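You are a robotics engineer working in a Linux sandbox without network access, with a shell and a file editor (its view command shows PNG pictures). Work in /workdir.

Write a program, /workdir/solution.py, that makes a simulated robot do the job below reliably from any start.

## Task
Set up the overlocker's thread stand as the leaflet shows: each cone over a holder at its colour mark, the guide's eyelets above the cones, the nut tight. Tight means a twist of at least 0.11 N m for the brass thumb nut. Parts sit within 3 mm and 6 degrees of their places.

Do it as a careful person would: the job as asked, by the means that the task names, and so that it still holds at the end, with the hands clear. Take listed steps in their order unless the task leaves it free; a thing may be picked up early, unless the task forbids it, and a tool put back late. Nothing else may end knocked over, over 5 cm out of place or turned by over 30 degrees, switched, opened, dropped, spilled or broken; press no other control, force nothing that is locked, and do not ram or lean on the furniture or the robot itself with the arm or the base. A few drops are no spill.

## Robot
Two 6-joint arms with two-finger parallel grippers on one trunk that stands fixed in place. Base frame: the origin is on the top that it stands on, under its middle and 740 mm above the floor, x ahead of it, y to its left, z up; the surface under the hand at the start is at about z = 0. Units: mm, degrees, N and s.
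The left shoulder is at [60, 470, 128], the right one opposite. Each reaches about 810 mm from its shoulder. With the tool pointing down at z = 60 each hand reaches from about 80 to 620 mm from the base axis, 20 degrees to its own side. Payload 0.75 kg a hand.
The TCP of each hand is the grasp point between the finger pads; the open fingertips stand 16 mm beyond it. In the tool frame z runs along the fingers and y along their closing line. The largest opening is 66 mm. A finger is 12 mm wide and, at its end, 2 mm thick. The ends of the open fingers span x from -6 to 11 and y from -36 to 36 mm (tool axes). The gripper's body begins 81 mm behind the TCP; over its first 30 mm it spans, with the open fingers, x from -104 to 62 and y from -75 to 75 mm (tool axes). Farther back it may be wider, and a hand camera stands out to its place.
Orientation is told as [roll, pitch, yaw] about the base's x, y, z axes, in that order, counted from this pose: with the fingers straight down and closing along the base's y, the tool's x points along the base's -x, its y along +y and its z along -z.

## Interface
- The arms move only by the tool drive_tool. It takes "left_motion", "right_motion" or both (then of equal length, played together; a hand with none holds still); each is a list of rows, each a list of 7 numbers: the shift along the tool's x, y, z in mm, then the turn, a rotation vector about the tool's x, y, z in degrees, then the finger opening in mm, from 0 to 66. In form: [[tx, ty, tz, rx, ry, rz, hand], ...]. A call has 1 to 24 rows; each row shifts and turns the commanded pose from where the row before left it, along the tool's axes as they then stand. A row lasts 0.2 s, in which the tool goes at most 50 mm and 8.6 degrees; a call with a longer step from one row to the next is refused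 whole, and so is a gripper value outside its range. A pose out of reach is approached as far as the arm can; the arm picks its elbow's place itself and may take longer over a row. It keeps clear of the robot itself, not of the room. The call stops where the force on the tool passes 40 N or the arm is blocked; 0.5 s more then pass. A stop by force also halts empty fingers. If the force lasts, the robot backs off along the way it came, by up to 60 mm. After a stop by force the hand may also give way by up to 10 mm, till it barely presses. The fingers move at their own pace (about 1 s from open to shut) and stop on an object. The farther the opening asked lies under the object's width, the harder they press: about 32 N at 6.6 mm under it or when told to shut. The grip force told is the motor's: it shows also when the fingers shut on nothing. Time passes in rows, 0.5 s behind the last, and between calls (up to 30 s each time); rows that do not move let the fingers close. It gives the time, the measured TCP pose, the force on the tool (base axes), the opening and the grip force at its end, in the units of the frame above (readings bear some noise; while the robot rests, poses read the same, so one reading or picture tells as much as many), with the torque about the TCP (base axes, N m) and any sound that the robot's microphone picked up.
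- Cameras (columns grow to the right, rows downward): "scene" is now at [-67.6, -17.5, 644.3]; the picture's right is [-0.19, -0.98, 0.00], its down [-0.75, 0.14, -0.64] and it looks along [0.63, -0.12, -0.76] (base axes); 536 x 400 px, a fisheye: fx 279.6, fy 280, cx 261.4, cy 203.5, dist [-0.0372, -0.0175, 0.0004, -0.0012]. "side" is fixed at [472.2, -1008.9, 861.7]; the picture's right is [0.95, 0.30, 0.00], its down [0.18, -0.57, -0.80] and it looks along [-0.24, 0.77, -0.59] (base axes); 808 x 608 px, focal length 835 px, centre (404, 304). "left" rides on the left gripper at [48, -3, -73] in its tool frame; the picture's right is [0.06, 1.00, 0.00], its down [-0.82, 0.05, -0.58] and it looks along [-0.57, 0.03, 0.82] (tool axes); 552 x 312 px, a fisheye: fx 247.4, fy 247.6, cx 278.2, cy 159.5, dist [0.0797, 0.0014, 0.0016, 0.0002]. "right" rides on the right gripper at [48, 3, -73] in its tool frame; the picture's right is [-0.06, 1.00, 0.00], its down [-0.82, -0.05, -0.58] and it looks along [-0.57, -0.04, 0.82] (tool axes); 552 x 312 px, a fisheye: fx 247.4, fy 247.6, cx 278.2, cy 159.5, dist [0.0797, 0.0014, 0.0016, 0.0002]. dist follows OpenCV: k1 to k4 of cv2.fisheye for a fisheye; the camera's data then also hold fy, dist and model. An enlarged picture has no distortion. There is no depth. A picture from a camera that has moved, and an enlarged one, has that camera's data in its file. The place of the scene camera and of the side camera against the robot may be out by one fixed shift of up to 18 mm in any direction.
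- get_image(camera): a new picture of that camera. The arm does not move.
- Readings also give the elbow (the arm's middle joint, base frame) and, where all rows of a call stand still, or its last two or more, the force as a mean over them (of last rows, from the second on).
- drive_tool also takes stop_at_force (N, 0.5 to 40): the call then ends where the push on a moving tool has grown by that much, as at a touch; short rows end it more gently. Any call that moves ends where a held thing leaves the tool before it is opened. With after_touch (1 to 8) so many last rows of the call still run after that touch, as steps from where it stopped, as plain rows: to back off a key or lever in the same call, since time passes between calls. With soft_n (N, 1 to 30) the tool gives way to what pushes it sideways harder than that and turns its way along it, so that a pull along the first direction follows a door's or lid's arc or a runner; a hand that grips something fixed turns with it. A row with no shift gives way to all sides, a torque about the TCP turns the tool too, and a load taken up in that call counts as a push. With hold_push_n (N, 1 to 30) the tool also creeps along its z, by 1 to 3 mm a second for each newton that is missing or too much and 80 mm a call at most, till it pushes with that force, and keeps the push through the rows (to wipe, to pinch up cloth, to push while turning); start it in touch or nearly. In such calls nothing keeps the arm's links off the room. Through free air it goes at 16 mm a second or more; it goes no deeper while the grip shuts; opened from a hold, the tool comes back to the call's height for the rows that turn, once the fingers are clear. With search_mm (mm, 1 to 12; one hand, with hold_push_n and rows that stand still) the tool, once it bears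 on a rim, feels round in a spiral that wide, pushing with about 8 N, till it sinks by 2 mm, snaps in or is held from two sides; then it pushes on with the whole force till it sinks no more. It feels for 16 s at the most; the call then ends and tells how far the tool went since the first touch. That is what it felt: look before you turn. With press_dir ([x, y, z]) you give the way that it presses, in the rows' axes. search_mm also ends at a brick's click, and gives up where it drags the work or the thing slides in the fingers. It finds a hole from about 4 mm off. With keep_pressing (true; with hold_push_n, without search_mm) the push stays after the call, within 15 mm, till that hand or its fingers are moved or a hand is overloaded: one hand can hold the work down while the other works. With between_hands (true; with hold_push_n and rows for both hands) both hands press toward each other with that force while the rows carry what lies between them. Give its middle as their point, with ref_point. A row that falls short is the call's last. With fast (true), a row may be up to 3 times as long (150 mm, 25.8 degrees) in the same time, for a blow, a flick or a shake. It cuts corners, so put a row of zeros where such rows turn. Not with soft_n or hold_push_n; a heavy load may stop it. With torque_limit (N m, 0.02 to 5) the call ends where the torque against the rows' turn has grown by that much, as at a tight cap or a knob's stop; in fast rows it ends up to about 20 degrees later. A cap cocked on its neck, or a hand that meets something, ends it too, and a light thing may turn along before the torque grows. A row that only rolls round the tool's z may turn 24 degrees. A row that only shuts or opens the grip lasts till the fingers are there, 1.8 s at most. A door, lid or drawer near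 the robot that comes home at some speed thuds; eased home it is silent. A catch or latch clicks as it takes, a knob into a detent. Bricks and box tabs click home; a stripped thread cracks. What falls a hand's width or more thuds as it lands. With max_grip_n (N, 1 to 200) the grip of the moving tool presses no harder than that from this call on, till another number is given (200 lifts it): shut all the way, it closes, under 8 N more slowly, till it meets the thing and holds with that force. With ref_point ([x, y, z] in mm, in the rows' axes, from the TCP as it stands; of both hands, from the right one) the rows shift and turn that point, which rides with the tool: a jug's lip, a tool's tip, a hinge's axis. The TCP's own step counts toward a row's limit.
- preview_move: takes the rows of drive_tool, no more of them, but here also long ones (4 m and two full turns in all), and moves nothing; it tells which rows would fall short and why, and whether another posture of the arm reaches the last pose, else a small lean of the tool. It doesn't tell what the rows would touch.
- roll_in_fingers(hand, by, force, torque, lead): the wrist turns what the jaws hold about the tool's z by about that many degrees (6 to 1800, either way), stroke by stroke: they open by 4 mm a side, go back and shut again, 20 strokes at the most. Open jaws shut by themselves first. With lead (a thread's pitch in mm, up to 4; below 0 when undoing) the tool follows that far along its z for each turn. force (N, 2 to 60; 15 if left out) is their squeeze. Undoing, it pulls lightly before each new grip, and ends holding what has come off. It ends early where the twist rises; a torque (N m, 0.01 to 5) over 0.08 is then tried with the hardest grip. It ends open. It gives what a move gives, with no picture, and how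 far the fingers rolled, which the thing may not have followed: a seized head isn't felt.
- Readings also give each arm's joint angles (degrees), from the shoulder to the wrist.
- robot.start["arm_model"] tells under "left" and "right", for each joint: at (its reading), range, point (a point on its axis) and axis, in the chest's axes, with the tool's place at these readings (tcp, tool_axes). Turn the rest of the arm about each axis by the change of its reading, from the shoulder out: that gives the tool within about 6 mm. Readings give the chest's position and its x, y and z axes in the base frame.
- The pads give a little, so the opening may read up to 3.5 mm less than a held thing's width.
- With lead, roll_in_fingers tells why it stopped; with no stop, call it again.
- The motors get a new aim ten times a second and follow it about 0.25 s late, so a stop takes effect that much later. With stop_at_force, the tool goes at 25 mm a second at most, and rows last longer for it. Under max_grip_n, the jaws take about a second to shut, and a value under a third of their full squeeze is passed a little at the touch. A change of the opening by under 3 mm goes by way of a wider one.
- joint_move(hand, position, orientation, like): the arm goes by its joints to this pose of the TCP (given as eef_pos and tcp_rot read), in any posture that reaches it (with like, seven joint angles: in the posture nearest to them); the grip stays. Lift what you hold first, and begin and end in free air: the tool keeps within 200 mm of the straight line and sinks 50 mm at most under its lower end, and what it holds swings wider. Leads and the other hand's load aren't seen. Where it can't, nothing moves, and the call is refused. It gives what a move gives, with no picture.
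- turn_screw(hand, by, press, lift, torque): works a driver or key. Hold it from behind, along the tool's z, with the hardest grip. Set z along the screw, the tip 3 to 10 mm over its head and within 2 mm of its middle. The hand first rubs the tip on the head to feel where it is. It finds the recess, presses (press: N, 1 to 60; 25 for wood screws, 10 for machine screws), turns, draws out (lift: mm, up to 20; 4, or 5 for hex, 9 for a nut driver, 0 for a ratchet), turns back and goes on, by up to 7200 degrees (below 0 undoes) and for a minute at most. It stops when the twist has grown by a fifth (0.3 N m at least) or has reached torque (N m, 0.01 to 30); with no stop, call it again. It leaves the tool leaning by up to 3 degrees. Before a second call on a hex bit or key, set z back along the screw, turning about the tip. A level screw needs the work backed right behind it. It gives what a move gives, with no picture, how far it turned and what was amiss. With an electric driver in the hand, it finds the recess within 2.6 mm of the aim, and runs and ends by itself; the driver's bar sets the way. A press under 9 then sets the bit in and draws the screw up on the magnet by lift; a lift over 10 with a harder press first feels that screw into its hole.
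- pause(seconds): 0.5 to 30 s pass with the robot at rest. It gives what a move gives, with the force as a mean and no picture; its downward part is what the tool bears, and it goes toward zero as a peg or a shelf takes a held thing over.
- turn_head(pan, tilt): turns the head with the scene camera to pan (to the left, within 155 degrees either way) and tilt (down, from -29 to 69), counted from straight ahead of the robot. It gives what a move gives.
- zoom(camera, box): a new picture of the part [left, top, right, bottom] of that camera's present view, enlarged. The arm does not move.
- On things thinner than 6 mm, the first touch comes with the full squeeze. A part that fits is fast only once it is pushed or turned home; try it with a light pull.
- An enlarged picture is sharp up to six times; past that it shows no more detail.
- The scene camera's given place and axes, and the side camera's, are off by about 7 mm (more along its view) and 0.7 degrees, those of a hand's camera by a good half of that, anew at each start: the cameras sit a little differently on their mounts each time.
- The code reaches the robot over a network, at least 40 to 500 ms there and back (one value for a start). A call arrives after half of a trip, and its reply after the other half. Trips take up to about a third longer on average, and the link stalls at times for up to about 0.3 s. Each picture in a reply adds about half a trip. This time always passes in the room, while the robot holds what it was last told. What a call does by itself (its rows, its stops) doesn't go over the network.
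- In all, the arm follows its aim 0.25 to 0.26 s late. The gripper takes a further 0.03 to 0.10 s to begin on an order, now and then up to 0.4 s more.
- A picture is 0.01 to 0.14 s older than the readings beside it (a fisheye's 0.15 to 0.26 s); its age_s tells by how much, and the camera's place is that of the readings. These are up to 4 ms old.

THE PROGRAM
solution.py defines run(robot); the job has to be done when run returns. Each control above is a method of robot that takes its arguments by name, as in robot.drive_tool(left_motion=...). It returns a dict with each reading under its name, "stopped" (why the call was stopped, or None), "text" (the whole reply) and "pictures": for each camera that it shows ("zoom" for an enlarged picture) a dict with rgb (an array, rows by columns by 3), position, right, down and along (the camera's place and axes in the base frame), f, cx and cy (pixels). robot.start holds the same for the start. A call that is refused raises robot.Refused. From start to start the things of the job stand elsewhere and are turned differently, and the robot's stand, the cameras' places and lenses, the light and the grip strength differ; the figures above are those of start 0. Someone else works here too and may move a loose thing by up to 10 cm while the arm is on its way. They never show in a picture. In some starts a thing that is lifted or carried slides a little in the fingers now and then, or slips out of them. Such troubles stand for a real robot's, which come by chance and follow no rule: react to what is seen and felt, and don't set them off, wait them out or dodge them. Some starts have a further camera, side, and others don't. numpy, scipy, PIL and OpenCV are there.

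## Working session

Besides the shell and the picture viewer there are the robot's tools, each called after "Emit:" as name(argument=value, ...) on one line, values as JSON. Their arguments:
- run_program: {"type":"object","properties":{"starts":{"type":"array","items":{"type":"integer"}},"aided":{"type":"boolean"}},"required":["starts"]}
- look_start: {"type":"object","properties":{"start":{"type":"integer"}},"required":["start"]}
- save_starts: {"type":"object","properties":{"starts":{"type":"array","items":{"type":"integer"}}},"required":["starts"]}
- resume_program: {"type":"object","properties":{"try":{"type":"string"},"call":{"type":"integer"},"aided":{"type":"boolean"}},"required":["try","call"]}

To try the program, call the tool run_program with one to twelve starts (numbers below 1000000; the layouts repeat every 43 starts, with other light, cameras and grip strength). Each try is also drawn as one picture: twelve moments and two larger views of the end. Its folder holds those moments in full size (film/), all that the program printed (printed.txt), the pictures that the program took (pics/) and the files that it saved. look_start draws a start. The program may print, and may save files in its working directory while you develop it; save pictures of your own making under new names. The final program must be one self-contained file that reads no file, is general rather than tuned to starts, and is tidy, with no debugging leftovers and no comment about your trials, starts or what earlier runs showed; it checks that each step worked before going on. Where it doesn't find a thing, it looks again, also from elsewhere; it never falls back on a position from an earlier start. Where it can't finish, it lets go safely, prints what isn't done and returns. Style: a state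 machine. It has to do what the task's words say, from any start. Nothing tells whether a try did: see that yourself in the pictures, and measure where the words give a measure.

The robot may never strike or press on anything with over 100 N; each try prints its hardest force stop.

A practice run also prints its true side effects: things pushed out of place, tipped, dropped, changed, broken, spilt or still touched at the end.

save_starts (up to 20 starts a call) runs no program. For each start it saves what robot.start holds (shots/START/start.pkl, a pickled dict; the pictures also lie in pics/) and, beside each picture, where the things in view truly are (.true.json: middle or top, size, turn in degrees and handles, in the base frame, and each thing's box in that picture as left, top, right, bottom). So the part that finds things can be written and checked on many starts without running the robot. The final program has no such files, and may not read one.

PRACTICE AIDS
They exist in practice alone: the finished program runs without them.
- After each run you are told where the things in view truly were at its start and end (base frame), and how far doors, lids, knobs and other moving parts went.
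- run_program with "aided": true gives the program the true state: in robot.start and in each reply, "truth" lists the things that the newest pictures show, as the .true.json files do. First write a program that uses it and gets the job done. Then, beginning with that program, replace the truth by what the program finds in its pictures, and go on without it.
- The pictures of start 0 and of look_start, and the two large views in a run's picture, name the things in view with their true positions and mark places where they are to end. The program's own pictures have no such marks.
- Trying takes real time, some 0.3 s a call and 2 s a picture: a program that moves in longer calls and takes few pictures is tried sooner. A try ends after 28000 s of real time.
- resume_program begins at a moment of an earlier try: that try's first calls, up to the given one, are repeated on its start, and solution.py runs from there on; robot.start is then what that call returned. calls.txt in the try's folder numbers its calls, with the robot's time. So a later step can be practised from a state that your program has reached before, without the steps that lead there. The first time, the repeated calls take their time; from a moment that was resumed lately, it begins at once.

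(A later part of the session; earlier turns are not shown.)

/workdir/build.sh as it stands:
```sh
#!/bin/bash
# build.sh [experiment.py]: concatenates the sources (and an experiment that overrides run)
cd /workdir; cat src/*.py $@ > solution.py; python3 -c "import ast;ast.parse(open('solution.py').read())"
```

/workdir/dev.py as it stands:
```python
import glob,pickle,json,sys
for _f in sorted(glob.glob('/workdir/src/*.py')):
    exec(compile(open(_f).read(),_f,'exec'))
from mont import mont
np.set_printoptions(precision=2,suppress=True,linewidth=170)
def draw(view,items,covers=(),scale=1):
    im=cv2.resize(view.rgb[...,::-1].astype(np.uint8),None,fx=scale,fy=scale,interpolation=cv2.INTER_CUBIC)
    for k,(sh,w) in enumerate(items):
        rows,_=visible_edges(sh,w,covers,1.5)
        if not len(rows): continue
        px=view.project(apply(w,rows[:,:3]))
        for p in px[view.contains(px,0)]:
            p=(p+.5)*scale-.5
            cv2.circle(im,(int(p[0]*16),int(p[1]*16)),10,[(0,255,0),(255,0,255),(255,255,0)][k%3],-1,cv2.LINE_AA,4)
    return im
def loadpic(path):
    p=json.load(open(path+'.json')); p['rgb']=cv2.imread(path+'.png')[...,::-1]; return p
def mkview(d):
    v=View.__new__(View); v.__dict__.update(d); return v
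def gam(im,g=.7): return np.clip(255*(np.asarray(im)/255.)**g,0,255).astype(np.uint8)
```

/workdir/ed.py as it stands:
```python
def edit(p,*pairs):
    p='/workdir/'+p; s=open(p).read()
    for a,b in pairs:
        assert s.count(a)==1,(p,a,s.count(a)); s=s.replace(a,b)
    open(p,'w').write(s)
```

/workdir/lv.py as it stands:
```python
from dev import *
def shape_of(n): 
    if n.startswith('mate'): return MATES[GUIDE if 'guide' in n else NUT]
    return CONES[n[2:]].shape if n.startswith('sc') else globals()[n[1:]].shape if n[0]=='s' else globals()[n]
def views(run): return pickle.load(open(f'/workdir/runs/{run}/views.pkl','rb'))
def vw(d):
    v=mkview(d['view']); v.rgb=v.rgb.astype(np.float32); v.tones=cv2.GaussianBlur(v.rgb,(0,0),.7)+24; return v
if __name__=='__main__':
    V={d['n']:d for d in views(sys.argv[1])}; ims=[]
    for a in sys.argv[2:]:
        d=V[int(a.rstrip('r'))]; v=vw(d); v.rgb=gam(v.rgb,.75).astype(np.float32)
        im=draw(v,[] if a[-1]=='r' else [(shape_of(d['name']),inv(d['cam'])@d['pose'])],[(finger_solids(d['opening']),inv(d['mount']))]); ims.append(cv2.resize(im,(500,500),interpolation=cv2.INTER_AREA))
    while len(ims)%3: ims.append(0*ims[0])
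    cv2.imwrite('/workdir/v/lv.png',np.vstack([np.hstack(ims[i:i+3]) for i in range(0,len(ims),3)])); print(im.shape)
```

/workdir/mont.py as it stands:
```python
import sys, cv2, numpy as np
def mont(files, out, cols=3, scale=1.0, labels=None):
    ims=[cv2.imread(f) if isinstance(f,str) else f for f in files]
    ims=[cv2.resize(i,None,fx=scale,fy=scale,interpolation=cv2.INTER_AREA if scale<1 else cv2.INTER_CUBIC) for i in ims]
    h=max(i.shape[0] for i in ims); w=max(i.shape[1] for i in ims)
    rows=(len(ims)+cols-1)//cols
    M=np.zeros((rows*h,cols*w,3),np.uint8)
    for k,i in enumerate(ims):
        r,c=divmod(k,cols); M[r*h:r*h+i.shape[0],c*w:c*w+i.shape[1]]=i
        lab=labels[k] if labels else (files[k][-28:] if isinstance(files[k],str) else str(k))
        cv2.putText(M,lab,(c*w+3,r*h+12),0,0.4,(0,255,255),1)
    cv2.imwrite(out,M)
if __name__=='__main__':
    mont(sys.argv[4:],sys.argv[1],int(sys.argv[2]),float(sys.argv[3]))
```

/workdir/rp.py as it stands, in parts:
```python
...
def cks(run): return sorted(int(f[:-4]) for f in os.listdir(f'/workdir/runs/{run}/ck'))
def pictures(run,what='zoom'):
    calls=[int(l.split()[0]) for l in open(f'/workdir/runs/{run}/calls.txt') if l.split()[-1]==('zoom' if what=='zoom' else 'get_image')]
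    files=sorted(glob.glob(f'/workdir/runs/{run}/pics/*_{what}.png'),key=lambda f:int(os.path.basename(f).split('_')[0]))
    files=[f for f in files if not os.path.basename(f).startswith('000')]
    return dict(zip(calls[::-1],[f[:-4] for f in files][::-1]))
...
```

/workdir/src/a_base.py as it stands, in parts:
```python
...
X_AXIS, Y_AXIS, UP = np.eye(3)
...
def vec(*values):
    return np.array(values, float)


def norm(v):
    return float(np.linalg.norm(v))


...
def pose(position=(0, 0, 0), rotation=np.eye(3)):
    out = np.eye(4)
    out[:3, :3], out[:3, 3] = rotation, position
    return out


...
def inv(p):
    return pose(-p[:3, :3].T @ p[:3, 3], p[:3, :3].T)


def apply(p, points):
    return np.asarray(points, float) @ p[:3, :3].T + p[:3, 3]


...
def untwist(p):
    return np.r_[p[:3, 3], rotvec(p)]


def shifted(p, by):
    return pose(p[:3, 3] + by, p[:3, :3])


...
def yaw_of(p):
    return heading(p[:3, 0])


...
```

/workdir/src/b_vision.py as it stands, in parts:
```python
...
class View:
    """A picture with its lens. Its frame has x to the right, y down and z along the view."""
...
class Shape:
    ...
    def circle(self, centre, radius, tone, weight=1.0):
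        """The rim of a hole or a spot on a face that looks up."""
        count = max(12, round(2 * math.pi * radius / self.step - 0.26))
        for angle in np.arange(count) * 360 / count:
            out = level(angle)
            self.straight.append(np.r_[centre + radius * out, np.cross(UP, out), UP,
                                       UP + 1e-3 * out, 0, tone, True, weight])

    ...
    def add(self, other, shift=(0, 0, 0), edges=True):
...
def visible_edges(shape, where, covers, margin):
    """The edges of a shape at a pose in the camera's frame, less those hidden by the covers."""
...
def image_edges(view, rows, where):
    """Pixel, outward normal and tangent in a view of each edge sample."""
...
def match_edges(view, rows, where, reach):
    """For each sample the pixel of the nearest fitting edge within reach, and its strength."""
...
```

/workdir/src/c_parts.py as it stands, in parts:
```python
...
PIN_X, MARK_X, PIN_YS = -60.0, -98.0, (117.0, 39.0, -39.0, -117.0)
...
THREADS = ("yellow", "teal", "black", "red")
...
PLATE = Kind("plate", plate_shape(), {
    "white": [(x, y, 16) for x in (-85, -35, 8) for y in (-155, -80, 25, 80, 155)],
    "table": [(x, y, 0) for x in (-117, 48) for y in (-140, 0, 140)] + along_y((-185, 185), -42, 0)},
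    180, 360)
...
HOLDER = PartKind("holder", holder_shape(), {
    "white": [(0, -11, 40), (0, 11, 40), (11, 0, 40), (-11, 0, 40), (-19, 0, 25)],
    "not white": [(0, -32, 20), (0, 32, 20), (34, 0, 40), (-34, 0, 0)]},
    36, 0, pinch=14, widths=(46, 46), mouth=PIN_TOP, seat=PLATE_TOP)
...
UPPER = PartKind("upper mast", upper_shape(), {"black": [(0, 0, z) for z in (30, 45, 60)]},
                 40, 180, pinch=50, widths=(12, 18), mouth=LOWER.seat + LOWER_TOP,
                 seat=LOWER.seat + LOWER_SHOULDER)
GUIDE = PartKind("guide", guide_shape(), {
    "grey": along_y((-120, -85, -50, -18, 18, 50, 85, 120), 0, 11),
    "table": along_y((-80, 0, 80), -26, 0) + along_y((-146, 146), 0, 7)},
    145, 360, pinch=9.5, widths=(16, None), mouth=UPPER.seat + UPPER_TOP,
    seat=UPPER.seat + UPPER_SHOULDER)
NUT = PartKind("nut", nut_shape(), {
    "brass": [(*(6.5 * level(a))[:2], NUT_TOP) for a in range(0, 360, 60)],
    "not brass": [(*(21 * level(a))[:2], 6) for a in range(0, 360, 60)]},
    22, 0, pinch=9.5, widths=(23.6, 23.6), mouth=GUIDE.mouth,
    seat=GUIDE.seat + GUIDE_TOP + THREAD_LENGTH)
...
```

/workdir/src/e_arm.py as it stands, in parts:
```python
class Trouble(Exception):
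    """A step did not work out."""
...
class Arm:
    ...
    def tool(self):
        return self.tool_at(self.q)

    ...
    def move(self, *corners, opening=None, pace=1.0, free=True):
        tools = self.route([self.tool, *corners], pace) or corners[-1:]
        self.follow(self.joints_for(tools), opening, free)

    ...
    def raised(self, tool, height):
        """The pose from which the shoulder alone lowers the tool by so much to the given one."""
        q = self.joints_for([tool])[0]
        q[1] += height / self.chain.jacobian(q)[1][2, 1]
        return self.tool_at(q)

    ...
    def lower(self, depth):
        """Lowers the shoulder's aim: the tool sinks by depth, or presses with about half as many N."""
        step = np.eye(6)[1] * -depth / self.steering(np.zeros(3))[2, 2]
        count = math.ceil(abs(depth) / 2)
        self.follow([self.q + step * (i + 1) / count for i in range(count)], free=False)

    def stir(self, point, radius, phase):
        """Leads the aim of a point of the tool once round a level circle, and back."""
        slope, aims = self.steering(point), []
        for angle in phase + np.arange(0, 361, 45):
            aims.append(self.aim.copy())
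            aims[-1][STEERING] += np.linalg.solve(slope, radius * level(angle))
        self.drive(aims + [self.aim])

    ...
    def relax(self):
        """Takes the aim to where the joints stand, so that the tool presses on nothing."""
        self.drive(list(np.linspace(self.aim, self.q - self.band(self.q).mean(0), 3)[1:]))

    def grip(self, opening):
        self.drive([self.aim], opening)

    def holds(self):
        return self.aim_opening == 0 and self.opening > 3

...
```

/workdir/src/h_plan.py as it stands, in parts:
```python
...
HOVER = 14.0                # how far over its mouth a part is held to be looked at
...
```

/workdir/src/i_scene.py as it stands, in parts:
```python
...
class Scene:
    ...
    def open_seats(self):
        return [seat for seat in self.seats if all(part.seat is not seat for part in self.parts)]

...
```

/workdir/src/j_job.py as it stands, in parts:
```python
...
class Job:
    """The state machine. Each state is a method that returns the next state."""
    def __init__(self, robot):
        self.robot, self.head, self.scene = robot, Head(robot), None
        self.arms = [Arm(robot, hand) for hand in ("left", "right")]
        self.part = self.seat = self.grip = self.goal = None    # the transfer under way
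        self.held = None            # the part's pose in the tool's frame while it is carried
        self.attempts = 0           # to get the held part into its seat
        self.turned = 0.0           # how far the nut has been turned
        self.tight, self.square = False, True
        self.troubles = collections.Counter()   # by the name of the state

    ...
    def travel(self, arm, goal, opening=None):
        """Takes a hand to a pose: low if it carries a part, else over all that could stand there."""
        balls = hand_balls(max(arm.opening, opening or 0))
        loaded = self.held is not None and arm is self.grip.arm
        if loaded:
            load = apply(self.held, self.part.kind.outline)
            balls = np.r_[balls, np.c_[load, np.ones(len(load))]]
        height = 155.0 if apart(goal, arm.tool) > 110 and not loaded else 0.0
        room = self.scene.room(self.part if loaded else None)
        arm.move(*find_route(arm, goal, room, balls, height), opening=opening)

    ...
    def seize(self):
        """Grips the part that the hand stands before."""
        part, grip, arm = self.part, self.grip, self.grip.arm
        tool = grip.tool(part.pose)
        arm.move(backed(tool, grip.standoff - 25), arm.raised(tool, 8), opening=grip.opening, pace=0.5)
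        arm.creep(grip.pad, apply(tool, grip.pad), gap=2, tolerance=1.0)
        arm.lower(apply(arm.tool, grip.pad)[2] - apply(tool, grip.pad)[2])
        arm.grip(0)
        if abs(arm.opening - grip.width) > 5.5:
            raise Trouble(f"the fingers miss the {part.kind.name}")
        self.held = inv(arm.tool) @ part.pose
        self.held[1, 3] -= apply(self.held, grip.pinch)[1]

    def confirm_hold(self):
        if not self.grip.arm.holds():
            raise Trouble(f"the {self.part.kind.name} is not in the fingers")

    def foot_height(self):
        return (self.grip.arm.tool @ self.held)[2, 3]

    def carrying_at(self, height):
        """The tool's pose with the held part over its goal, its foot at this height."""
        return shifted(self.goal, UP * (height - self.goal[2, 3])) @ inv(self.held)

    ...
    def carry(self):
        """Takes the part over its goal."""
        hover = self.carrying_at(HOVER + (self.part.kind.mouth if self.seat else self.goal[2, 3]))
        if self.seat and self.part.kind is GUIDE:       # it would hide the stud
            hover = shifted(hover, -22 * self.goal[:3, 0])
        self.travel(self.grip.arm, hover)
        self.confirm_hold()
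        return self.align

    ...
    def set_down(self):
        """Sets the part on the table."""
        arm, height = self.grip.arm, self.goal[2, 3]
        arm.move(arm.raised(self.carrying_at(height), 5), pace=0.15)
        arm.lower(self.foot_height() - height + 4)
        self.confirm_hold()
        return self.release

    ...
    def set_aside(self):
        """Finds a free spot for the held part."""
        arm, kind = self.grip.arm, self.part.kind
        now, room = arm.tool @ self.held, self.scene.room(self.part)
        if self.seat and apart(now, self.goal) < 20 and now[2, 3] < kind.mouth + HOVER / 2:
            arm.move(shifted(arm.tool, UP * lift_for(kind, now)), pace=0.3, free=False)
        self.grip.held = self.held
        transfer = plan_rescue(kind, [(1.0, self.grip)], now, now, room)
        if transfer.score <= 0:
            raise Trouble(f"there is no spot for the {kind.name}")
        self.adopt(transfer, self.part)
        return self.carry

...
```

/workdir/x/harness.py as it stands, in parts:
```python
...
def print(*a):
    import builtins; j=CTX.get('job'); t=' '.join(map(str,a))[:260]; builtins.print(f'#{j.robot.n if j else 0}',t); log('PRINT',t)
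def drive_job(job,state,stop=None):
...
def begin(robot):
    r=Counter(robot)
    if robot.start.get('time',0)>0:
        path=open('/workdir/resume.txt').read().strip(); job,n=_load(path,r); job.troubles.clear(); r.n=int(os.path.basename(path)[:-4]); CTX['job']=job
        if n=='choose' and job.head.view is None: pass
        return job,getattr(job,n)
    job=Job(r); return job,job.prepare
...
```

```bash
cd /workdir && python3 - <<'E'
from ed import edit
edit('src/e_arm.py',("""    def stir(self, point, radius, phase):""","""    def settle(self, depth):
        \"\"\"Lowers the tool by depth in small steps, or till its load bears on something.\"\"\"
        for _ in range(math.ceil(depth / 6)):
            height = self.tool[2, 3]
            self.lower(6)
            if height - self.tool[2, 3] < 2:
                break

    def stir(self, point, radius, phase):"""))
edit('src/j_job.py',
("""        self.attempts = 0           # to get""","""        self.sag = 0.0              # how much lower than that it may hang
        self.attempts = 0           # to get"""),
("""            load = apply(self.held, self.part.kind.outline)
""","""            load = apply(self.held, self.part.kind.outline)
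            load = np.r_[load, load - self.sag * arm.tool[2, :3]] if self.sag else load
"""),
("""        self.held = inv(arm.tool) @ part.pose
""","""        self.held, self.sag = inv(arm.tool) @ part.pose, 0.0
"""),
("""            raise Trouble(f"the {self.part.kind.name} is not in the fingers")
""","""            raise Trouble(f"the {self.part.kind.name} is not in the fingers")
        if self.grip.arm.opening < self.grip.width - 6 and not self.sag:
            raise Trouble(f"the {self.part.kind.name} has slid till the fingers hold only its tip")
"""),
("""        hover = self.carrying_at(HOVER + (self.part.kind.mouth if self.seat else self.goal[2, 3]))
""","""        height = self.part.kind.mouth if self.seat else self.goal[2, 3] + self.sag
        hover = self.carrying_at(height + HOVER)
"""),
("""        arm.move(arm.raised(self.carrying_at(height), 5), pace=0.15)
        arm.lower(self.foot_height() - height + 4)
""","""        arm.move(arm.raised(self.carrying_at(height), 5 + self.sag), pace=0.15)
        arm.settle(self.foot_height() - height + 3)
"""),
("""        \"\"\"Finds a free spot for the held part.\"\"\"
        arm, kind = self.grip.arm, self.part.kind
        now, room = arm.tool @ self.held, self.scene.room(self.part)
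""","""        \"\"\"Finds a free spot for the held part, which may have slid to the end of the fingers.\"\"\"
        arm, kind = self.grip.arm, self.part.kind
        now, room = arm.tool @ self.held, self.scene.room(self.part)
        self.sag = min(35.0, kind.height - self.grip.pinch[2] + 4)
"""))
E
cat > x/fix2.py <<'E'

_begin=begin
def run(robot):
    CTX['views']=True
    job,state=_begin(robot); job.__dict__.setdefault('sag',0.0)
    part=job.part; _chk=Job.check
    def check(s):
        r=_chk(s); CTX['stop']=part.seat is not None; return r
    Job.check=check
    drive_job(job,state)
E
./build.sh x/harness.py x/fix2.py; echo /workdir/runs/040_start86/ck/409.pkl > resume.txt; grep -n "fetch: the fingers miss" -B14 -A12 runs/040_start92/log.txt | cut -c1-170
```

```text
349-   move#486 l 1 [256. -39. 184.] err [ 1.2  0.5 -0.9] slack 64 g 26.9
350-   move#487 l 1 [258. -19. 236.] err [ 0.1 -0.2 -1.6] slack 54 g 66.0
351-#487 t874 r973 check
352-   find#489 sUPPER 0.92 n269 [ 0.21  0.19  1.13 -0.11 -0.02 -0.14]
353-   move#490 l 3 [295. 520. 250.] err [-1.3  0.1  0.3] slack 210 g 66.0
354-   HEAD#493 upper mast 0.91 n231 [ 0.43 -0.12  0.01  0.05 -0.02 -0.25]
355-#493 t883 r985 take_stock
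356-#493 t883 r985 choose
357-#493 t883 r985 fetch GUIDE right lean 0 turn 90 from [371. -88.   0.] to [254. -47. 176.] 
358-   move#495 r 3 [371. -85.  74.] err [-0.6  0.4 -0.9] slack 88 g 66.0
359-   find#497 sGUIDE 0.88 n392 [ 1.83  0.31 -0.89  0.11 -0.04  0.1 ]
360-   move#498 r 2 [374. -84.  27.] err [-0.2  0.3  2.7] slack 98 g 38.6
361-   creep False calls 12 [ 0.88  1.61 10.79] -> [ 1.13  1.85 10.79]
362-   lower 10.8 [373.5 -83.3  29.4] F [-10.1 -11.3  23.2] g 38.4
363:PRINT fetch: the fingers miss the guide
364-#512 t916 r1017 recover
365-   move#517 r 1 [371. -82.  50.] err [ 0.5  0.6 -2.7] slack 93 g 16.1
366-   move#518 r 1 [371. -81.  77.] err [ 1.  -0.5 -2.4] slack 85 g 66.0
367-#518 t925 r1025 survey
368-   move#519 r 3 [ 295. -520.  250.] err [-0.1 -1.   1. ] slack 195 g 66.0
369-#521 t933 r1034 take_stock
370-   head misses guide [372.66 -87.98]
371-   scene finds#523 GUIDE [(0.83, 372.0, -134.0, 0.0, 2)]
372-#523 t933 r1041 choose
373-#523 t933 r1041 fetch GUIDE right lean 0 turn 90 from [ 372. -134.    0.] to [254. -47. 176.] 
374-   move#525 r 3 [ 372. -131.   74.] err [ -1.5  -1.1 -11.5] slack 120 g 66.0
375-   find#527 sGUIDE 0.86 n390 [ 2.12  0.47 -0.88  0.11 -0.01  0.11]
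```

Emit:
resume_program(try="040_start86", call=409)

```text
start 86: the program ran to its end; ended at 705 s after 53 calls; force stops 0; side effects: none; picture: runs/041_start86/film.png
truly, at the start (base frame, mm): white cone holder middle [166.0, 143.0, 20.0], turned 92.0 degrees; white cone holder middle [210.0, 284.0, 20.0], turned -92.0 degrees; white cone holder middle [354.0, 215.0, 20.0], turned -85.0 degrees; white cone holder middle [317.0, 311.0, 20.0], turned 98.0 degrees; yellow thread cone middle [282.0, -354.0, 55.0], turned 110.0 degrees; teal thread cone middle [144.0, -153.0, 55.0], turned 39.0 degrees; black thread cone middle [141.0, -313.0, 55.0], turned -139.0 degrees; red thread cone middle [386.0, -236.0, 55.0], turned -101.0 degrees; silver lower mast middle [440.0, 335.0, 59.0], turned -90.0 degrees; black upper mast middle [440.0, 265.0, 53.0], turned -90.0 degrees; grey thread guide middle [468.0, -51.0, 7.0], turned -95.0 degrees; brass thumb nut middle [391.0, 53.0, 6.0], turned -176.0 degrees; leaflet middle [640.0, -93.0, 133.0], turned -91.0 degrees
truly, at the end (base frame, mm): white cone holder middle [295.0, -117.0, 36.0], turned 68.0 degrees; white cone holder middle [295.0, 39.0, 36.0], turned -105.0 degrees; white cone holder middle [295.0, -39.0, 36.0], turned -80.0 degrees; white cone holder middle [295.0, 117.0, 36.0], turned 78.0 degrees; yellow thread cone middle [295.0, 116.0, 71.0], turned 152.0 degrees; teal thread cone middle [295.0, 39.0, 71.0], turned 31.0 degrees; black thread cone middle [293.0, -40.0, 71.0], turned -142.0 degrees; red thread cone middle [386.0, -236.0, 55.0], turned -101.0 degrees; silver lower mast middle [440.0, 335.0, 59.0], turned -90.0 degrees; black upper mast middle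 [440.0, 265.0, 53.0], turned -90.0 degrees; grey thread guide middle [468.0, -51.0, 7.0], turned -95.0 degrees; brass thumb nut middle [168.0, 23.0, 6.0], turned 109.0 degrees
#419 fetch: stopped in row 6 (right hand): the held thing left the tool; the commanded pose is now the measured one
#462 end t704 calls 462 seated 7 troubles {'fetch': 1}
```

```bash
cd /workdir && cat x/drop.py; cat > x/slide.py <<'E'

# ---- development: hold parts by their tips while the program believes the usual hold
import random
_seize=Job.seize; _confirm=Job.confirm_hold; DONE=set(); RNG=random.Random()
def seize(s):
    _seize(s); k=s.part.kind; CTX['late']=False
    key=k if k is not HOLDER else 'h'
    if s.seat and key not in DONE and k not in (GUIDE,NUT) and s.part.pose[2,2]>.99 and CTX['state']=='fetch':
        DONE.add(key); arm=s.grip.arm
        up=(k.height-k.pinch[2]+RNG.uniform(-4,0)) if k is not UPPER else RNG.uniform(30,42)
        arm.relax(); arm.grip(min(66,arm.opening+16)); arm.move(shifted(arm.tool,UP*up),pace=.3); arm.grip(0)
        CTX['late']=RNG.random()<.4 and k is not HOLDER
        print('SLIDE',k.name,round(up),'late' if CTX['late'] else 'early',arm.opening)
def confirm_hold(s):
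    if CTX['late'] and CTX['state']=='fetch' and s.grip.arm.holds(): return
    _confirm(s)
Job.seize=seize; Job.confirm_hold=confirm_hold
_choose=Job.choose
def choose(s):
    if not any(q.step<=3 for q in s.scene.open_seats()): CTX['stop']=True
    return _choose(s)
Job.choose=choose
def run(robot):
    CTX.update(views=True,most=16,limit=3600)
    drive_job(*begin(robot))
E
./build.sh x/harness.py x/slide.py
```

```text
# ---- development: let go of some parts on purpose, at random places, to exercise the recovery
_carry=Job.carry
def carry(s):
    if 'rng' not in s.__dict__:
        s.rng=np.random.default_rng(int(abs(s.scene.stand[0,3]*1000+s.scene.stand[1,3]*77))%100000)
        s.drops={id(p) and i for i,p in enumerate(s.scene.parts) if s.rng.random()<SHARE[p.kind.name.split()[-1]]}
    i=s.scene.parts.index(s.part)
    if i in s.drops and s.seat:
        s.drops.remove(i); arm=s.grip.arm; share=s.rng.uniform(0,1)
        b=s.carrying_at(s.part.kind.mouth+HOVER); a=arm.tool
        corners=[a]+find_route(arm,b,s.scene.room(s.part),np.r_[hand_balls(arm.opening),np.c_[apply(s.held,s.part.kind.outline),np.ones(len(s.part.kind.outline))]])
        tools=arm.route(corners); n=max(2,int(share*len(tools)))
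        aims=arm.aims_for(arm.joints_for(tools[:n+2]))
        if len(aims)>4: arm.drive(aims[:-4])
        log('DROP',s.part.kind.name,f'share {share:.2f}',(arm.tool@s.held)[:3,3].round())
        with contextlib.suppress(Stopped): arm.drive(aims[-4:],min(OPEN,arm.opening+12))
        arm.grip(OPEN); arm.grip(0); s.confirm_hold()
    return _carry(s)
Job.carry=carry
SHARE={'holder':.25,'cone':.3,'mast':.5,'guide':.5,'nut':.5}
def run(robot):
    CTX.update(views=True,most=14,limit=3000)
    drive_job(*begin(robot))
```

Emit:
run_program(starts=[129,131,132,135])

```text
start 129: the program ran to its end; ended at 1179 s after 820 calls; force stops 0; side effects: none; picture: runs/042_start129/film.png
truly, at the start (base frame, mm): white cone holder middle [166.0, 143.0, 20.0], turned 92.0 degrees; white cone holder middle [210.0, 284.0, 20.0], turned -92.0 degrees; white cone holder middle [354.0, 215.0, 20.0], turned -85.0 degrees; white cone holder middle [317.0, 311.0, 20.0], turned 98.0 degrees; yellow thread cone middle [282.0, -354.0, 55.0], turned 110.0 degrees; teal thread cone middle [144.0, -153.0, 55.0], turned 39.0 degrees; black thread cone middle [141.0, -313.0, 55.0], turned -139.0 degrees; red thread cone middle [386.0, -236.0, 55.0], turned -101.0 degrees; silver lower mast middle [440.0, 335.0, 59.0], turned -90.0 degrees; black upper mast middle [440.0, 265.0, 53.0], turned -90.0 degrees; grey thread guide middle [468.0, -51.0, 7.0], turned -95.0 degrees; brass thumb nut middle [391.0, 53.0, 6.0], turned -176.0 degrees; leaflet middle [640.0, -93.0, 133.0], turned -91.0 degrees
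truly, at the end (base frame, mm): white cone holder middle [295.0, -117.0, 36.0], turned 69.0 degrees; white cone holder middle [294.0, -39.0, 36.0], turned -74.0 degrees; white cone holder middle [294.0, 117.0, 36.0], turned -60.0 degrees; white cone holder middle [295.0, 39.0, 36.0], turned 68.0 degrees; yellow thread cone middle [294.0, 118.0, 71.0], turned 145.0 degrees; teal thread cone middle [294.0, 40.0, 71.0], turned 32.0 degrees; black thread cone middle [293.0, -39.0, 71.0], turned -135.0 degrees; red thread cone middle [294.0, -118.0, 71.0], turned -75.0 degrees; silver lower mast middle [355.0, 0.0, 71.0], turned -90.0 degrees; black upper mast middle [355.0, 0.0, 155.0], turned -90.0 degrees; grey thread guide middle [468.0, -51.0, 7.0], turned -95.0 degrees; brass thumb nut middle [132.0, 247.0, 6.0], turned 109.0 degrees
#79 SLIDE holder 25 early 37.9
#80 fetch: the holder has slid till the fingers hold only its tip
#149 fetch: the holder is not where it was
#312 SLIDE yellow cone 24 early 22.7
#313 fetch: the yellow cone has slid till the fingers hold only its tip
#406 SLIDE teal cone 25 early 22.4
#407 fetch: the teal cone has slid till the fingers hold only its tip
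#490 SLIDE black cone 25 early 21.1
#491 fetch: the black cone has slid till the fingers hold only its tip
#575 SLIDE red cone 24 early 22.5
#576 fetch: the red cone has slid till the fingers hold only its tip
#655 SLIDE lower mast 35 late 11.1
#657 carry: the lower mast has slid till the fingers hold only its tip
#728 SLIDE upper mast 40 early 4.8
#729 fetch: the upper mast has slid till the fingers hold only its tip
#820 end t1178 calls 820 seated 10 troubles {'fetch': 7, 'carry': 1}

start 131: the program ran to its end; ended at 1566 s after 965 calls; force stops 0; side effects: none; picture: runs/042_start131/film.png
truly, at the start (base frame, mm): white cone holder middle [308.0, 127.0, 20.0], turned 177.0 degrees; white cone holder middle [311.0, 236.0, 20.0], turned -169.0 degrees; white cone holder middle [385.0, 115.0, 20.0], turned -101.0 degrees; white cone holder middle [402.0, 332.0, 20.0], turned 72.0 degrees; yellow thread cone middle [466.0, -409.0, 55.0], turned 97.0 degrees; teal thread cone middle [147.0, -311.0, 55.0], turned -99.0 degrees; black thread cone middle [357.0, -503.0, 55.0], turned -59.0 degrees; red thread cone middle [293.0, -350.0, 55.0], turned 40.0 degrees; silver lower mast middle [440.0, 235.0, 59.0], turned -90.0 degrees; black upper mast middle [440.0, 165.0, 53.0], turned -90.0 degrees; grey thread guide middle [473.0, -158.0, 7.0], turned -91.0 degrees; brass thumb nut middle [457.0, 63.0, 6.0], turned 88.0 degrees; leaflet middle [640.0, -15.0, 133.0], turned -93.0 degrees
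truly, at the end (base frame, mm): white cone holder middle [296.0, -217.0, 36.0], turned 161.0 degrees; white cone holder middle [294.0, -61.0, 36.0], turned 168.0 degrees; white cone holder middle [295.0, -140.0, 36.0], turned -170.0 degrees; white cone holder middle [295.0, 18.0, 36.0], turned 35.0 degrees; yellow thread cone middle [294.0, 18.0, 71.0], turned -160.0 degrees; teal thread cone middle [294.0, -61.0, 71.0], turned -83.0 degrees; black thread cone middle [294.0, -140.0, 71.0], turned 7.0 degrees; red thread cone middle [294.0, -217.0, 71.0], turned 68.0 degrees; silver lower mast middle [355.0, -100.0, 71.0], turned -90.0 degrees; black upper mast middle [354.0, -100.0, 155.0], turned -90.0 degrees; grey thread guide middle [473.0, -158.0, 7.0], turned -91.0 degrees; brass thumb nut middle [165.0, -72.0, 6.0], turned 66.0 degrees
#86 SLIDE holder 24 early 37.0
#87 fetch: the holder has slid till the fingers hold only its tip
#162 fetch: the holder has slid till the fingers hold only its tip
#353 SLIDE yellow cone 22 late 24.2
#356 carry: the yellow cone has slid till the fingers hold only its tip
#487 SLIDE teal cone 25 early 21.6
#488 fetch: the teal cone has slid till the fingers hold only its tip
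#595 SLIDE black cone 23 early 23.3
#596 fetch: the black cone has slid till the fingers hold only its tip
#668 SLIDE red cone 24 early 22.2
#669 fetch: the red cone has slid till the fingers hold only its tip
#825 SLIDE lower mast 32 late 11.0
#827 carry: the lower mast has slid till the fingers hold only its tip
#906 SLIDE upper mast 42 early 3.3
#907 fetch: the upper mast has slid till the fingers hold only its tip
#965 end t1565 calls 965 seated 10 troubles {'fetch': 6, 'carry': 2}

start 132: the program ran to its end; ended at 1336 s after 916 calls; force stops 0; side effects: none; picture: runs/042_start132/film.png
truly, at the start (base frame, mm): white cone holder middle [121.0, 232.0, 20.0], turned -30.0 degrees; white cone holder middle [157.0, 352.0, 20.0], turned 176.0 degrees; white cone holder middle [201.0, 169.0, 20.0], turned -170.0 degrees; white cone holder middle [206.0, 281.0, 20.0], turned -157.0 degrees; yellow thread cone middle [259.0, -465.0, 55.0], turned 140.0 degrees; teal thread cone middle [12.0, -240.0, 55.0], turned 50.0 degrees; black thread cone middle [100.0, -329.0, 55.0], turned -101.0 degrees; red thread cone middle [230.0, -327.0, 55.0], turned -64.0 degrees; silver lower mast middle [290.0, 285.0, 59.0], turned -90.0 degrees; black upper mast middle [290.0, 215.0, 53.0], turned -90.0 degrees; grey thread guide middle [285.0, -96.0, 7.0], turned -87.0 degrees; brass thumb nut middle [264.0, 118.0, 6.0], turned 81.0 degrees; leaflet middle [486.0, -110.0, 133.0], turned -93.0 degrees
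truly, at the end (base frame, mm): white cone holder middle [145.0, -166.0, 36.0], turned -33.0 degrees; white cone holder middle [144.0, 67.0, 36.0], turned -109.0 degrees; white cone holder middle [144.0, -89.0, 36.0], turned 156.0 degrees; white cone holder middle [144.0, -11.0, 36.0], turned 170.0 degrees; yellow thread cone middle [143.0, 66.0, 71.0], turned -129.0 degrees; teal thread cone middle [143.0, -10.0, 71.0], turned 11.0 degrees; black thread cone middle [143.0, -90.0, 71.0], turned -116.0 degrees; red thread cone middle [143.0, -165.0, 71.0], turned -31.0 degrees; silver lower mast middle [205.0, -50.0, 71.0], turned -90.0 degrees; black upper mast middle [204.0, -50.0, 155.0], turned -90.0 degrees; grey thread guide middle [285.0, -96.0, 7.0], turned -87.0 degrees; brass thumb nut middle [166.0, 200.0, 6.0], turned 42.0 degrees
#75 SLIDE holder 25 early 35.1
#76 fetch: the holder has slid till the fingers hold only its tip
#111 fetch: the holder is not where it was
#299 SLIDE yellow cone 22 late 23.9
#302 carry: the yellow cone has slid till the fingers hold only its tip
#411 SLIDE teal cone 25 early 22.9
#412 fetch: the teal cone has slid till the fingers hold only its tip
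#533 SLIDE black cone 26 early 21.3
#534 fetch: the black cone has slid till the fingers hold only its tip
#645 SLIDE red cone 25 early 22.1
#646 fetch: the red cone has slid till the fingers hold only its tip
#752 SLIDE lower mast 34 early 11.2
#753 fetch: the lower mast has slid till the fingers hold only its tip
#842 SLIDE upper mast 31 early 4.9
#843 fetch: the upper mast has slid till the fingers hold only its tip
#916 end t1336 calls 916 seated 10 troubles {'fetch': 7, 'carry': 1}

start 135: the program ran to its end; ended at 1279 s after 869 calls; force stops 0; side effects: none; picture: runs/042_start135/film.png
truly, at the start (base frame, mm): white cone holder middle [110.0, 209.0, 20.0], turned -65.0 degrees; white cone holder middle [0.0, 239.0, 20.0], turned 159.0 degrees; white cone holder middle [216.0, 203.0, 20.0], turned -127.0 degrees; white cone holder middle [146.0, 316.0, 20.0], turned 58.0 degrees; yellow thread cone middle [427.0, -424.0, 55.0], turned -1.0 degrees; teal thread cone middle [84.0, -236.0, 55.0], turned 97.0 degrees; black thread cone middle [193.0, -458.0, 55.0], turned -98.0 degrees; red thread cone middle [202.0, -297.0, 55.0], turned -25.0 degrees; silver lower mast middle [340.0, 285.0, 59.0], turned -90.0 degrees; black upper mast middle [340.0, 215.0, 53.0], turned -90.0 degrees; grey thread guide middle [343.0, -92.0, 7.0], turned -86.0 degrees; brass thumb nut middle [346.0, 136.0, 6.0], turned -57.0 degrees; leaflet middle [528.0, 48.0, 133.0], turned -96.0 degrees
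truly, at the end (base frame, mm): white cone holder middle [195.0, -90.0, 36.0], turned -99.0 degrees; white cone holder middle [195.0, -10.0, 36.0], turned -163.0 degrees; white cone holder middle [195.0, -167.0, 36.0], turned -177.0 degrees; white cone holder middle [195.0, 67.0, 36.0], turned 41.0 degrees; yellow thread cone middle [195.0, 69.0, 71.0], turned 77.0 degrees; teal thread cone middle [194.0, -11.0, 71.0], turned 84.0 degrees; black thread cone middle [195.0, -90.0, 71.0], turned -28.0 degrees; red thread cone middle [194.0, -168.0, 71.0], turned -15.0 degrees; silver lower mast middle [255.0, -50.0, 71.0], turned -90.0 degrees; black upper mast middle [255.0, -50.0, 155.0], turned -90.0 degrees; grey thread guide middle [343.0, -92.0, 7.0], turned -86.0 degrees; brass thumb nut middle [346.0, 136.0, 6.0], turned -57.0 degrees
#83 SLIDE holder 25 early 34.5
#84 fetch: the holder has slid till the fingers hold only its tip
#275 SLIDE yellow cone 22 late 23.8
#278 carry: the yellow cone has slid till the fingers hold only its tip
#360 SLIDE teal cone 25 late 21.8
#362 carry: the teal cone has slid till the fingers hold only its tip
#371 carry: stopped in row 4 (right hand): the held thing left the tool; the commanded pose is now the measured one
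#491 SLIDE black cone 23 early 23.2
#492 fetch: the black cone has slid till the fingers hold only its tip
#569 SLIDE red cone 24 early 22.9
#570 fetch: the red cone has slid till the fingers hold only its tip
#653 SLIDE lower mast 34 early 11.0
#654 fetch: the lower mast has slid till the fingers hold only its tip
#796 SLIDE upper mast 38 early 4.6
#797 fetch: the upper mast has slid till the fingers hold only its tip
#869 end t1279 calls 869 seated 10 troubles {'fetch': 5, 'carry': 3}
```

```bash
cd /workdir && ls runs/042_start132; grep -n "#162 t" -B14 -A14 runs/042_start131/log.txt | cut -c1-150 | head -50; grep -E "HEAD.*cone|centre" runs/042_start132/log.txt | cut -c1-120
```

```text
calls.txt
ck
film
film.png
log.txt
pics
printed.txt
solution.py
views.pkl
98-#145 t228 r208 check
99-   find#147 sHOLDER 0.83 n106 [ 1.07  0.34 -0.77 -0.12 -0.05 -0.02]
100-   move#148 r 3 [ 295. -520.  250.] err [-0.8 -0.6  2. ] slack 188 g 65.8
101-   HEAD#151 holder 0.94 n126 [-0.39 -0.5   0.02  0.01 -0.01 -1.64]
102-#151 t236 r215 take_stock
103-#152 t236 r217 choose
104-#152 t236 r217 fetch HOLDER right lean 30 turn 50 from [370. 111.   0.] to [ 278. -143.   16.] 
105-   move#155 r 3 [355.  84.  72.] err [-1.2 -1.  -4.6] slack 52 g 65.8
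106-   find#157 sHOLDER 0.99 n188 [ 0.58 -0.49 -0.96 -0.11 -0.05 -0.74]
107-   move#158 r 2 [370. 109.  31.] err [-0.1  0.2 -1.4] slack 31 g 65.8
108-   creep True calls 1 [0.53 1.23 6.66] -> [0.54 0.83 3.23]
109-   lower 3.2 [368.5 107.6  19. ] F [-15.6 -28.   -0.5] g 65.8
110-   move#162 r 1 [368. 108.  51.] err [ 0.2  1.2 -1. ] slack 25 g 39.2
111-PRINT fetch: the holder has slid till the fingers hold only its tip
112:#162 t258 r231 recover
113-#165 t261 r234 set_aside
114-#165 t261 r234 carry
115-   move#166 r 3 [319. 122.  64.] err [-3.2  0.5  1.4] slack 35 g 34.5
116-#166 t265 r238 align
117-   find#168 sHOLDER 0.28 n38 [ 2.19 -0.19  2.97 -4.    2.88 -0.  ]
118-   find#170 sHOLDER 0.89 n138 [ -0.55   1.14 -31.28   1.44   0.78  -1.44]
119-#170 t268 r244 carry
120-   move#171 r 3 [319. 122.  95.] err [-2.1 -2.1 -9.4] slack 28 g 34.5
121-#171 t270 r246 align
122-   find#173 sHOLDER 0.90 n139 [ 0.18  0.1   0.13 -0.01  0.08 -0.75]
123-   stand False [0. 0. 0. 0. 0. 0.]
124-#175 t274 r251 set_down
125-   move#176 r 1 [320. 125.  86.] err [-1.   0.6  1.6] slack 34 g 34.5
126-   lower 6.0 [ 2.5   3.46 28.28  1.79 -1.52  0.35] F [-2.1 -1.9  3.9] g 34.5
   HEAD#372 yellow cone 0.89 n267 [ 2.58  0.95  0.07  0.68  0.24 26.24]
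#372 t556 r575 centre
   HEAD#397 yellow cone 0.88 n266 [ 0.92  0.31  0.06  0.69  0.25 27.33]
   HEAD#485 teal cone 0.89 n270 [  4.11  -1.89   0.1   -0.01   0.37 -98.84]
#485 t720 r790 centre
   HEAD#518 teal cone 0.90 n273 [   1.12    1.45    0.03   -0.03    0.43 -100.56]
   HEAD#598 black cone 0.92 n285 [  0.93  -1.87   0.02  -0.37   0.09 -92.39]
#598 t881 r965 centre
   HEAD#631 black cone 0.90 n275 [  0.33  -1.91   0.06  -0.41   0.11 -93.78]
   HEAD#716 red cone 0.90 n270 [  0.59  -3.19   0.07  -0.53   0.46 -10.73]
#716 t1040 r1145 centre
   HEAD#738 red cone 0.89 n269 [ 0.38 -0.57  0.05 -0.51  0.45 -9.72]
```

```bash
cd /workdir && cat > t71.py <<'E'
from rp import *
from lv import views
T={'040_start86':((355,0),(295,116),(295,39),(295,-40),(293,-118)),
'040_start87':((355,0),(295,118),(293,39),(295,-37),(295,-116)),
'040_start88':((355,-100),(293,16),(293,-63),(294,-140),(294,-217)),
'040_start89':((205,-50),(144,67),(144,-11),(145,-89),(144,-168)),
'040_start90':((355,-100),(295,17),(295,-62),(296,-139),(295,-217)),
'040_start92':((255,-50),(195,67),(194,-12),(194,-89),(195,-166)),
'040_start99':((355,-150),(294,-33),(295,-113),(295,-190),(294,-268)),
'040_start101':((355,0),(293,116),(294,39),(295,-37),(295,-117)),
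'040_start102':((355,100),(295,218),(295,139),(295,61),(294,-18)),
'040_start104':((355,-50),(295,67),(294,-12),(293,-90),(294,-167)),
'040_start105':((355,50),(295,168),(295,88),(294,10),(295,-68)),
'040_start106':((305,-50),(244,66),(245,-11),(246,-89),(244,-168)),
'042_start129':((355,0),(294,118),(294,40),(293,-39),(294,-118)),
'042_start131':((355,-100),(294,18),(294,-61),(294,-140),(294,-217)),
'042_start132':((205,-50),(143,66),(143,-10),(143,-90),(143,-165)),
'042_start135':((255,-50),(195,69),(194,-11),(195,-90),(194,-168))}
def truth(run,i): t=T[run]; return vec(*t[1+i])-vec(*t[0])-(-60.3,PIN_YS[i])
if __name__=='__main__':
  EH=[];EA=[]
  for run in T:
    job,_=load(run,cks(run)[-1]); V=views(run); back=inv(job.scene.stand); o=run+' '
    for i,t in enumerate(THREADS):
        hand=[d for d in V if d['state']=='check' and 'eye' not in d and d['name']=='sc'+t][-1]
        head=[d for d in V if d['state']=='check' and 'eye' in d and d['name']=='sc'+t][-1]
        f=lambda d:(back@d['pose'])[:2,3]-(PIN_X,PIN_YS[i])
        tr=truth(run,i); EH.append(f(head)-tr); EA.append(f(hand)-tr)
        o+=f'| {tr.round(1)} head{EH[-1].round(1)} hand{EA[-1].round(1)} '
    print(o)
  for E in (EH,EA): E=np.array(E); print(E.mean(0),E.std(0),np.sort(np.linalg.norm(E,axis=1))[-6:])
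E
python3 t71.py
```

```text
040_start86 | [ 0.3 -1. ] head[-0.1  0.3] hand[-1.1  1.4] | [0.3 0. ] head[ 0.1 -0.4] hand[0.3 0.3] | [ 0.3 -1. ] head[-0.2 -0.1] hand[0.2 1. ] | [-1.7 -1. ] head[0.5 0. ] hand[1.5 1.1] 
040_start87 | [0.3 1. ] head[ 0.4 -0. ] hand[ 0.3 -0.4] | [-1.7  0. ] head[ 0.7 -0.1] hand[0.6 0.4] | [0.3 2. ] head[ 0.2 -0.3] hand[0.4 0.3] | [0.3 1. ] head[ 0.2 -0.5] hand[0.2 0.4] 
040_start88 | [-1.7 -1. ] head[0.9 0.4] hand[1.4 0.8] | [-1.7 -2. ] head[0.9 0.2] hand[0.8 0.6] | [-0.7 -1. ] head[0.4 0.2] hand[0.1 1.1] | [-0.7  0. ] head[ 0.8 -0.7] hand[0.8 0.1] 
040_start89 | [-0.7  0. ] head[0.3 0.3] hand[-1.5  0.9] | [-0.7  0. ] head[0.4 0.2] hand[-1.   1.3] | [0.3 0. ] head[ 0.2 -0.5] hand[0.3 0.2] | [-0.7 -1. ] head[ 0.1 -0.9] hand[1.2 0.6] 
040_start90 | [0.3 0. ] head[-0.   0.3] hand[1.2 0.8] | [ 0.3 -1. ] head[ 0.1 -0.4] hand[0.1 0.2] | [1.3 0. ] head[-0.5 -0.7] hand[-0.4 -0.2] | [0.3 0. ] head[-0.3 -0.8] hand[-0.1 -0.1] 
040_start92 | [0.3 0. ] head[-0.1  0.5] hand[-0.6  0.4] | [-0.7 -1. ] head[0.7 0. ] hand[ 1.9 -0.1] | [-0.7  0. ] head[ 0.2 -0.1] hand[0.4 0.2] | [0.3 1. ] head[ 0.  -0.4] hand[1.2 1.4] 
040_start99 | [-0.7  0. ] head[ 0.2 -0. ] hand[0.4 0.8] | [ 0.3 -2. ] head[0.  0.1] hand[-0.1  0.8] | [ 0.3 -1. ] head[-0.   0.2] hand[-0.1  0.7] | [-0.7 -1. ] head[0.3 0.1] hand[0.6 0.7] 
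040_start101 | [-1.7 -1. ] head[0.8 0.6] hand[0.  0.2] | [-0.7  0. ] head[ 0.5 -0.1] hand[0.4 0.3] | [0.3 2. ] head[ 0.5 -0.5] hand[0.5 0.5] | [0.3 0. ] head[ 0.2 -0.5] hand[-0.4  0.2] 
040_start102 | [0.3 1. ] head[0.2 0.2] hand[ 0.1 -0.6] | [0.3 0. ] head[0.8 0.7] hand[ 0.6 -0.1] | [0.3 0. ] head[0.9 0.3] hand[0.8 0.9] | [-0.7 -1. ] head[0.8 0.4] hand[1.5 0.8] 
040_start104 | [0.3 0. ] head[0.1 0.3] hand[0.1 0.9] | [-0.7 -1. ] head[-0.1 -0.1] hand[-0.3  0.1] | [-1.7 -1. ] head[0.7 0.4] hand[0.7 1. ] | [-0.7  0. ] head[-0.2 -0.6] hand[ 0.1 -0.1] 
040_start105 | [0.3 1. ] head[0.3 0.5] hand[-1.2  1.1] | [ 0.3 -1. ] head[0.5 0.5] hand[ 0.4 -0.5] | [-0.7 -1. ] head[0.5 0.4] hand[0.1 0.8] | [ 0.3 -1. ] head[0.1 0.2] hand[0.1 0.8] 
040_start106 | [-0.7 -1. ] head[-0.1  0.2] hand[-0.2  0.6] | [0.3 0. ] head[ 0.4 -0.1] hand[-0.5 -1. ] | [1.3 0. ] head[-0.1 -0.5] hand[-0.1  0.3] | [-0.7 -1. ] head[-0.1 -0.2] hand[0.3 1. ] 
042_start129 | [-0.7  1. ] head[0.4 0.8] hand[1.2 0.3] | [-0.7  1. ] head[0.9 0.5] hand[0.4 0.6] | [-1.7  0. ] head[0.3 0. ] hand[0.2 0.7] | [-0.7 -1. ] head[ 0.5 -0.3] hand[0.6 0.4] 
042_start131 | [-0.7  1. ] head[ 0.4 -0.4] hand[ 1.  -1.3] | [-0.7  0. ] head[ 0.6 -0. ] hand[1.  0.7] | [-0.7 -1. ] head[ 0.  -0.6] hand[-0.1  0.1] | [-0.7  0. ] head[ 0.9 -0.6] hand[0.6 0.2] 
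042_start132 | [-1.7 -1. ] head[2.6 1.3] hand[-0.   0.7] | [-1.7  1. ] head[2.8 0.5] hand[-0.3  1. ] | [-1.7 -1. ] head[ 2.  -0.9] hand[1.4 0.9] | [-1.7  2. ] head[ 2.1 -2.6] hand[1.2 0.7] 
042_start135 | [0.3 2. ] head[ 0.2 -0.1] hand[-0.3 -0.3] | [-0.7  0. ] head[0.7 0.1] hand[0.2 0.5] | [ 0.3 -1. ] head[ 0.2 -0. ] hand[-0.   0.9] | [-0.7 -1. ] head[ 0.3 -0.1] hand[0.6 1.1] 
[ 0.44 -0.05] [0.61 0.54] [1.05 1.12 2.22 2.86 2.92 3.31]
[0.31 0.47] [0.67 0.54] [1.7  1.75 1.79 1.79 1.88 1.9 ]
```

```bash
cd /workdir && cat dev.py | head -60; cat > t72.py <<'E'
from rp import *
from lv import views
from t71 import T
for run in T:
    job,_=load(run,cks(run)[0]); V=views(run)
    d=[d for d in V if d['name']=='sPLATE']
    print(run,[(e['n'],round(e['support'],2)) for e in d],job.scene.stand[:2,3].round(1),round(yaw_of(job.scene.stand),2),untwist(job.head.correction))
E
python3 t72.py; head -12 runs/042_start132/calls.txt; ls runs/042_start132/pics | head
```

```text
import glob,pickle,json,sys
for _f in sorted(glob.glob('/workdir/src/*.py')):
    exec(compile(open(_f).read(),_f,'exec'))
from mont import mont
np.set_printoptions(precision=2,suppress=True,linewidth=170)
def draw(view,items,covers=(),scale=1):
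    im=cv2.resize(view.rgb[...,::-1].astype(np.uint8),None,fx=scale,fy=scale,interpolation=cv2.INTER_CUBIC)
    for k,(sh,w) in enumerate(items):
        rows,_=visible_edges(sh,w,covers,1.5)
        if not len(rows): continue
        px=view.project(apply(w,rows[:,:3]))
        for p in px[view.contains(px,0)]:
            p=(p+.5)*scale-.5
            cv2.circle(im,(int(p[0]*16),int(p[1]*16)),10,[(0,255,0),(255,0,255),(255,255,0)][k%3],-1,cv2.LINE_AA,4)
    return im
def loadpic(path):
    p=json.load(open(path+'.json')); p['rgb']=cv2.imread(path+'.png')[...,::-1]; return p
def mkview(d):
    v=View.__new__(View); v.__dict__.update(d); return v
def gam(im,g=.7): return np.clip(255*(np.asarray(im)/255.)**g,0,255).astype(np.uint8)
040_start86 [(7, 0.76)] [355.9   0.2] -0.38 [-0.58  0.1   1.57 -0.07  0.04 -0.03]
040_start87 [(7, 0.76)] [364.   14.7] 0.11 [-3.51 -2.22  5.57 -0.45  0.27 -0.18]
040_start88 [(7, 0.79)] [ 347.5 -101.5] -0.29 [ 1.77  7.5   5.41  0.29 -0.13  0.09]
040_start89 [(7, 0.8)] [216.  -57.5] -0.42 [ 6.58 -8.23 -2.29 -0.5  -0.49  0.33]
040_start90 [(7, 0.77)] [344.8 -96.4] 0.38 [-3.51 12.98 13.22  0.31  0.27 -0.18]
040_start92 [(7, 0.75)] [254.4 -46.9] -0.57 [-1.31  2.21  0.68  0.13  0.1  -0.07]
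040_start99 [(7, 0.84)] [ 364.7 -160.7] 0.15 [10.97  3.31  0.13  0.24 -0.82  0.56]
040_start101 [(7, 0.8)] [348.7  -1.9] 0.37 [ 2.65 13.31  7.71  0.62 -0.2   0.14]
040_start102 [(7, 0.81)] [364.4 103.3] 0.2 [-4.18 -3.68  5.02 -0.53  0.32 -0.21]
040_start104 [(7, 0.75)] [342.4 -48.4] 0.08 [-1.24 10.06 15.96 -0.06  0.1  -0.06]
040_start105 [(7, 0.78)] [353.9  45.1] 0.16 [-0.32  8.61  5.25  0.38  0.02 -0.02]
040_start106 [(7, 0.77)] [301.8 -53.3] -0.07 [ 0.08 10.89 12.41  0.2  -0.01  0.  ]
042_start129 [(7, 0.74)] [343.2   2.4] 0.17 [-5.87  7.69  1.4   0.51  0.44 -0.3 ]
042_start131 [(7, 0.84)] [ 338.3 -104.6] -0.12 [ 0.36 13.56  2.79  0.88 -0.03  0.02]
042_start132 [(7, 0.94)] [205.5 -51.1] -0.47 [  7.82 -17.46   0.49  -1.32  -0.58   0.38]
042_start135 [(7, 0.76)] [257.2 -46.2] 0.31 [-0.82  7.01  1.68  0.44  0.06 -0.04]
1 0.8 s joint_move
2 3.1 s drive_tool
3 3.9 s joint_move
4 6.1 s drive_tool
5 7.6 s turn_head
6 7.7 s get_image
7 8.1 s zoom
8 9.8 s turn_head
9 9.9 s get_image
10 10.3 s zoom
11 11.3 s zoom
12 11.9 s zoom
000_left.json
000_left.png
000_right.json
000_right.png
000_scene.json
000_scene.png
000_side.json
000_side.png
007_scene.json
007_scene.png
```

```bash
cd /workdir && cat > t73.py <<'E'
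from rp import *
from lv import views
ims=[]
for run in ('042_start132','040_start89','042_start129'):
    d=[d for d in views(run) if d['name']=='sPLATE'][0]; v=View(loadpic(pictures(run)[7]))
    w=inv(d['cam'])@d['pose']
    rows,_=visible_edges(PLATE.shape,w,[],1.5); found,strength,inside=match_edges(v,rows,w,2); px,n,t=image_edges(v,rows,w)
    miss=np.sum((found-px)*n,1)
    im=cv2.resize(v.rgb[...,::-1].astype(np.uint8),None,fx=2.8,fy=2.8,interpolation=cv2.INTER_CUBIC)
    for p,m,s in zip(px,miss,strength):
        p=(p+.5)*2.8-.5; col=(0,0,255) if s<.012 else (0,255,0) if abs(m)<.5 else (0,255,255) if m>0 else (255,0,0)
        cv2.circle(im,(int(p[0]*16),int(p[1]*16)),22,col,-1,cv2.LINE_AA,4)
    c=(px.min(0)+px.max(0))/2*2.8; ims.append(im[int(c[1])-330:int(c[1])+330]); print(v.f,v.size)
cv2.imwrite('v/a.png',np.vstack(ims))
E
python3 t73.py
```

```text
[821.8 821.8] [536. 536.]
[828.1 828.1] [536. 536.]
[978.2 978.2] [536. 536.]
```

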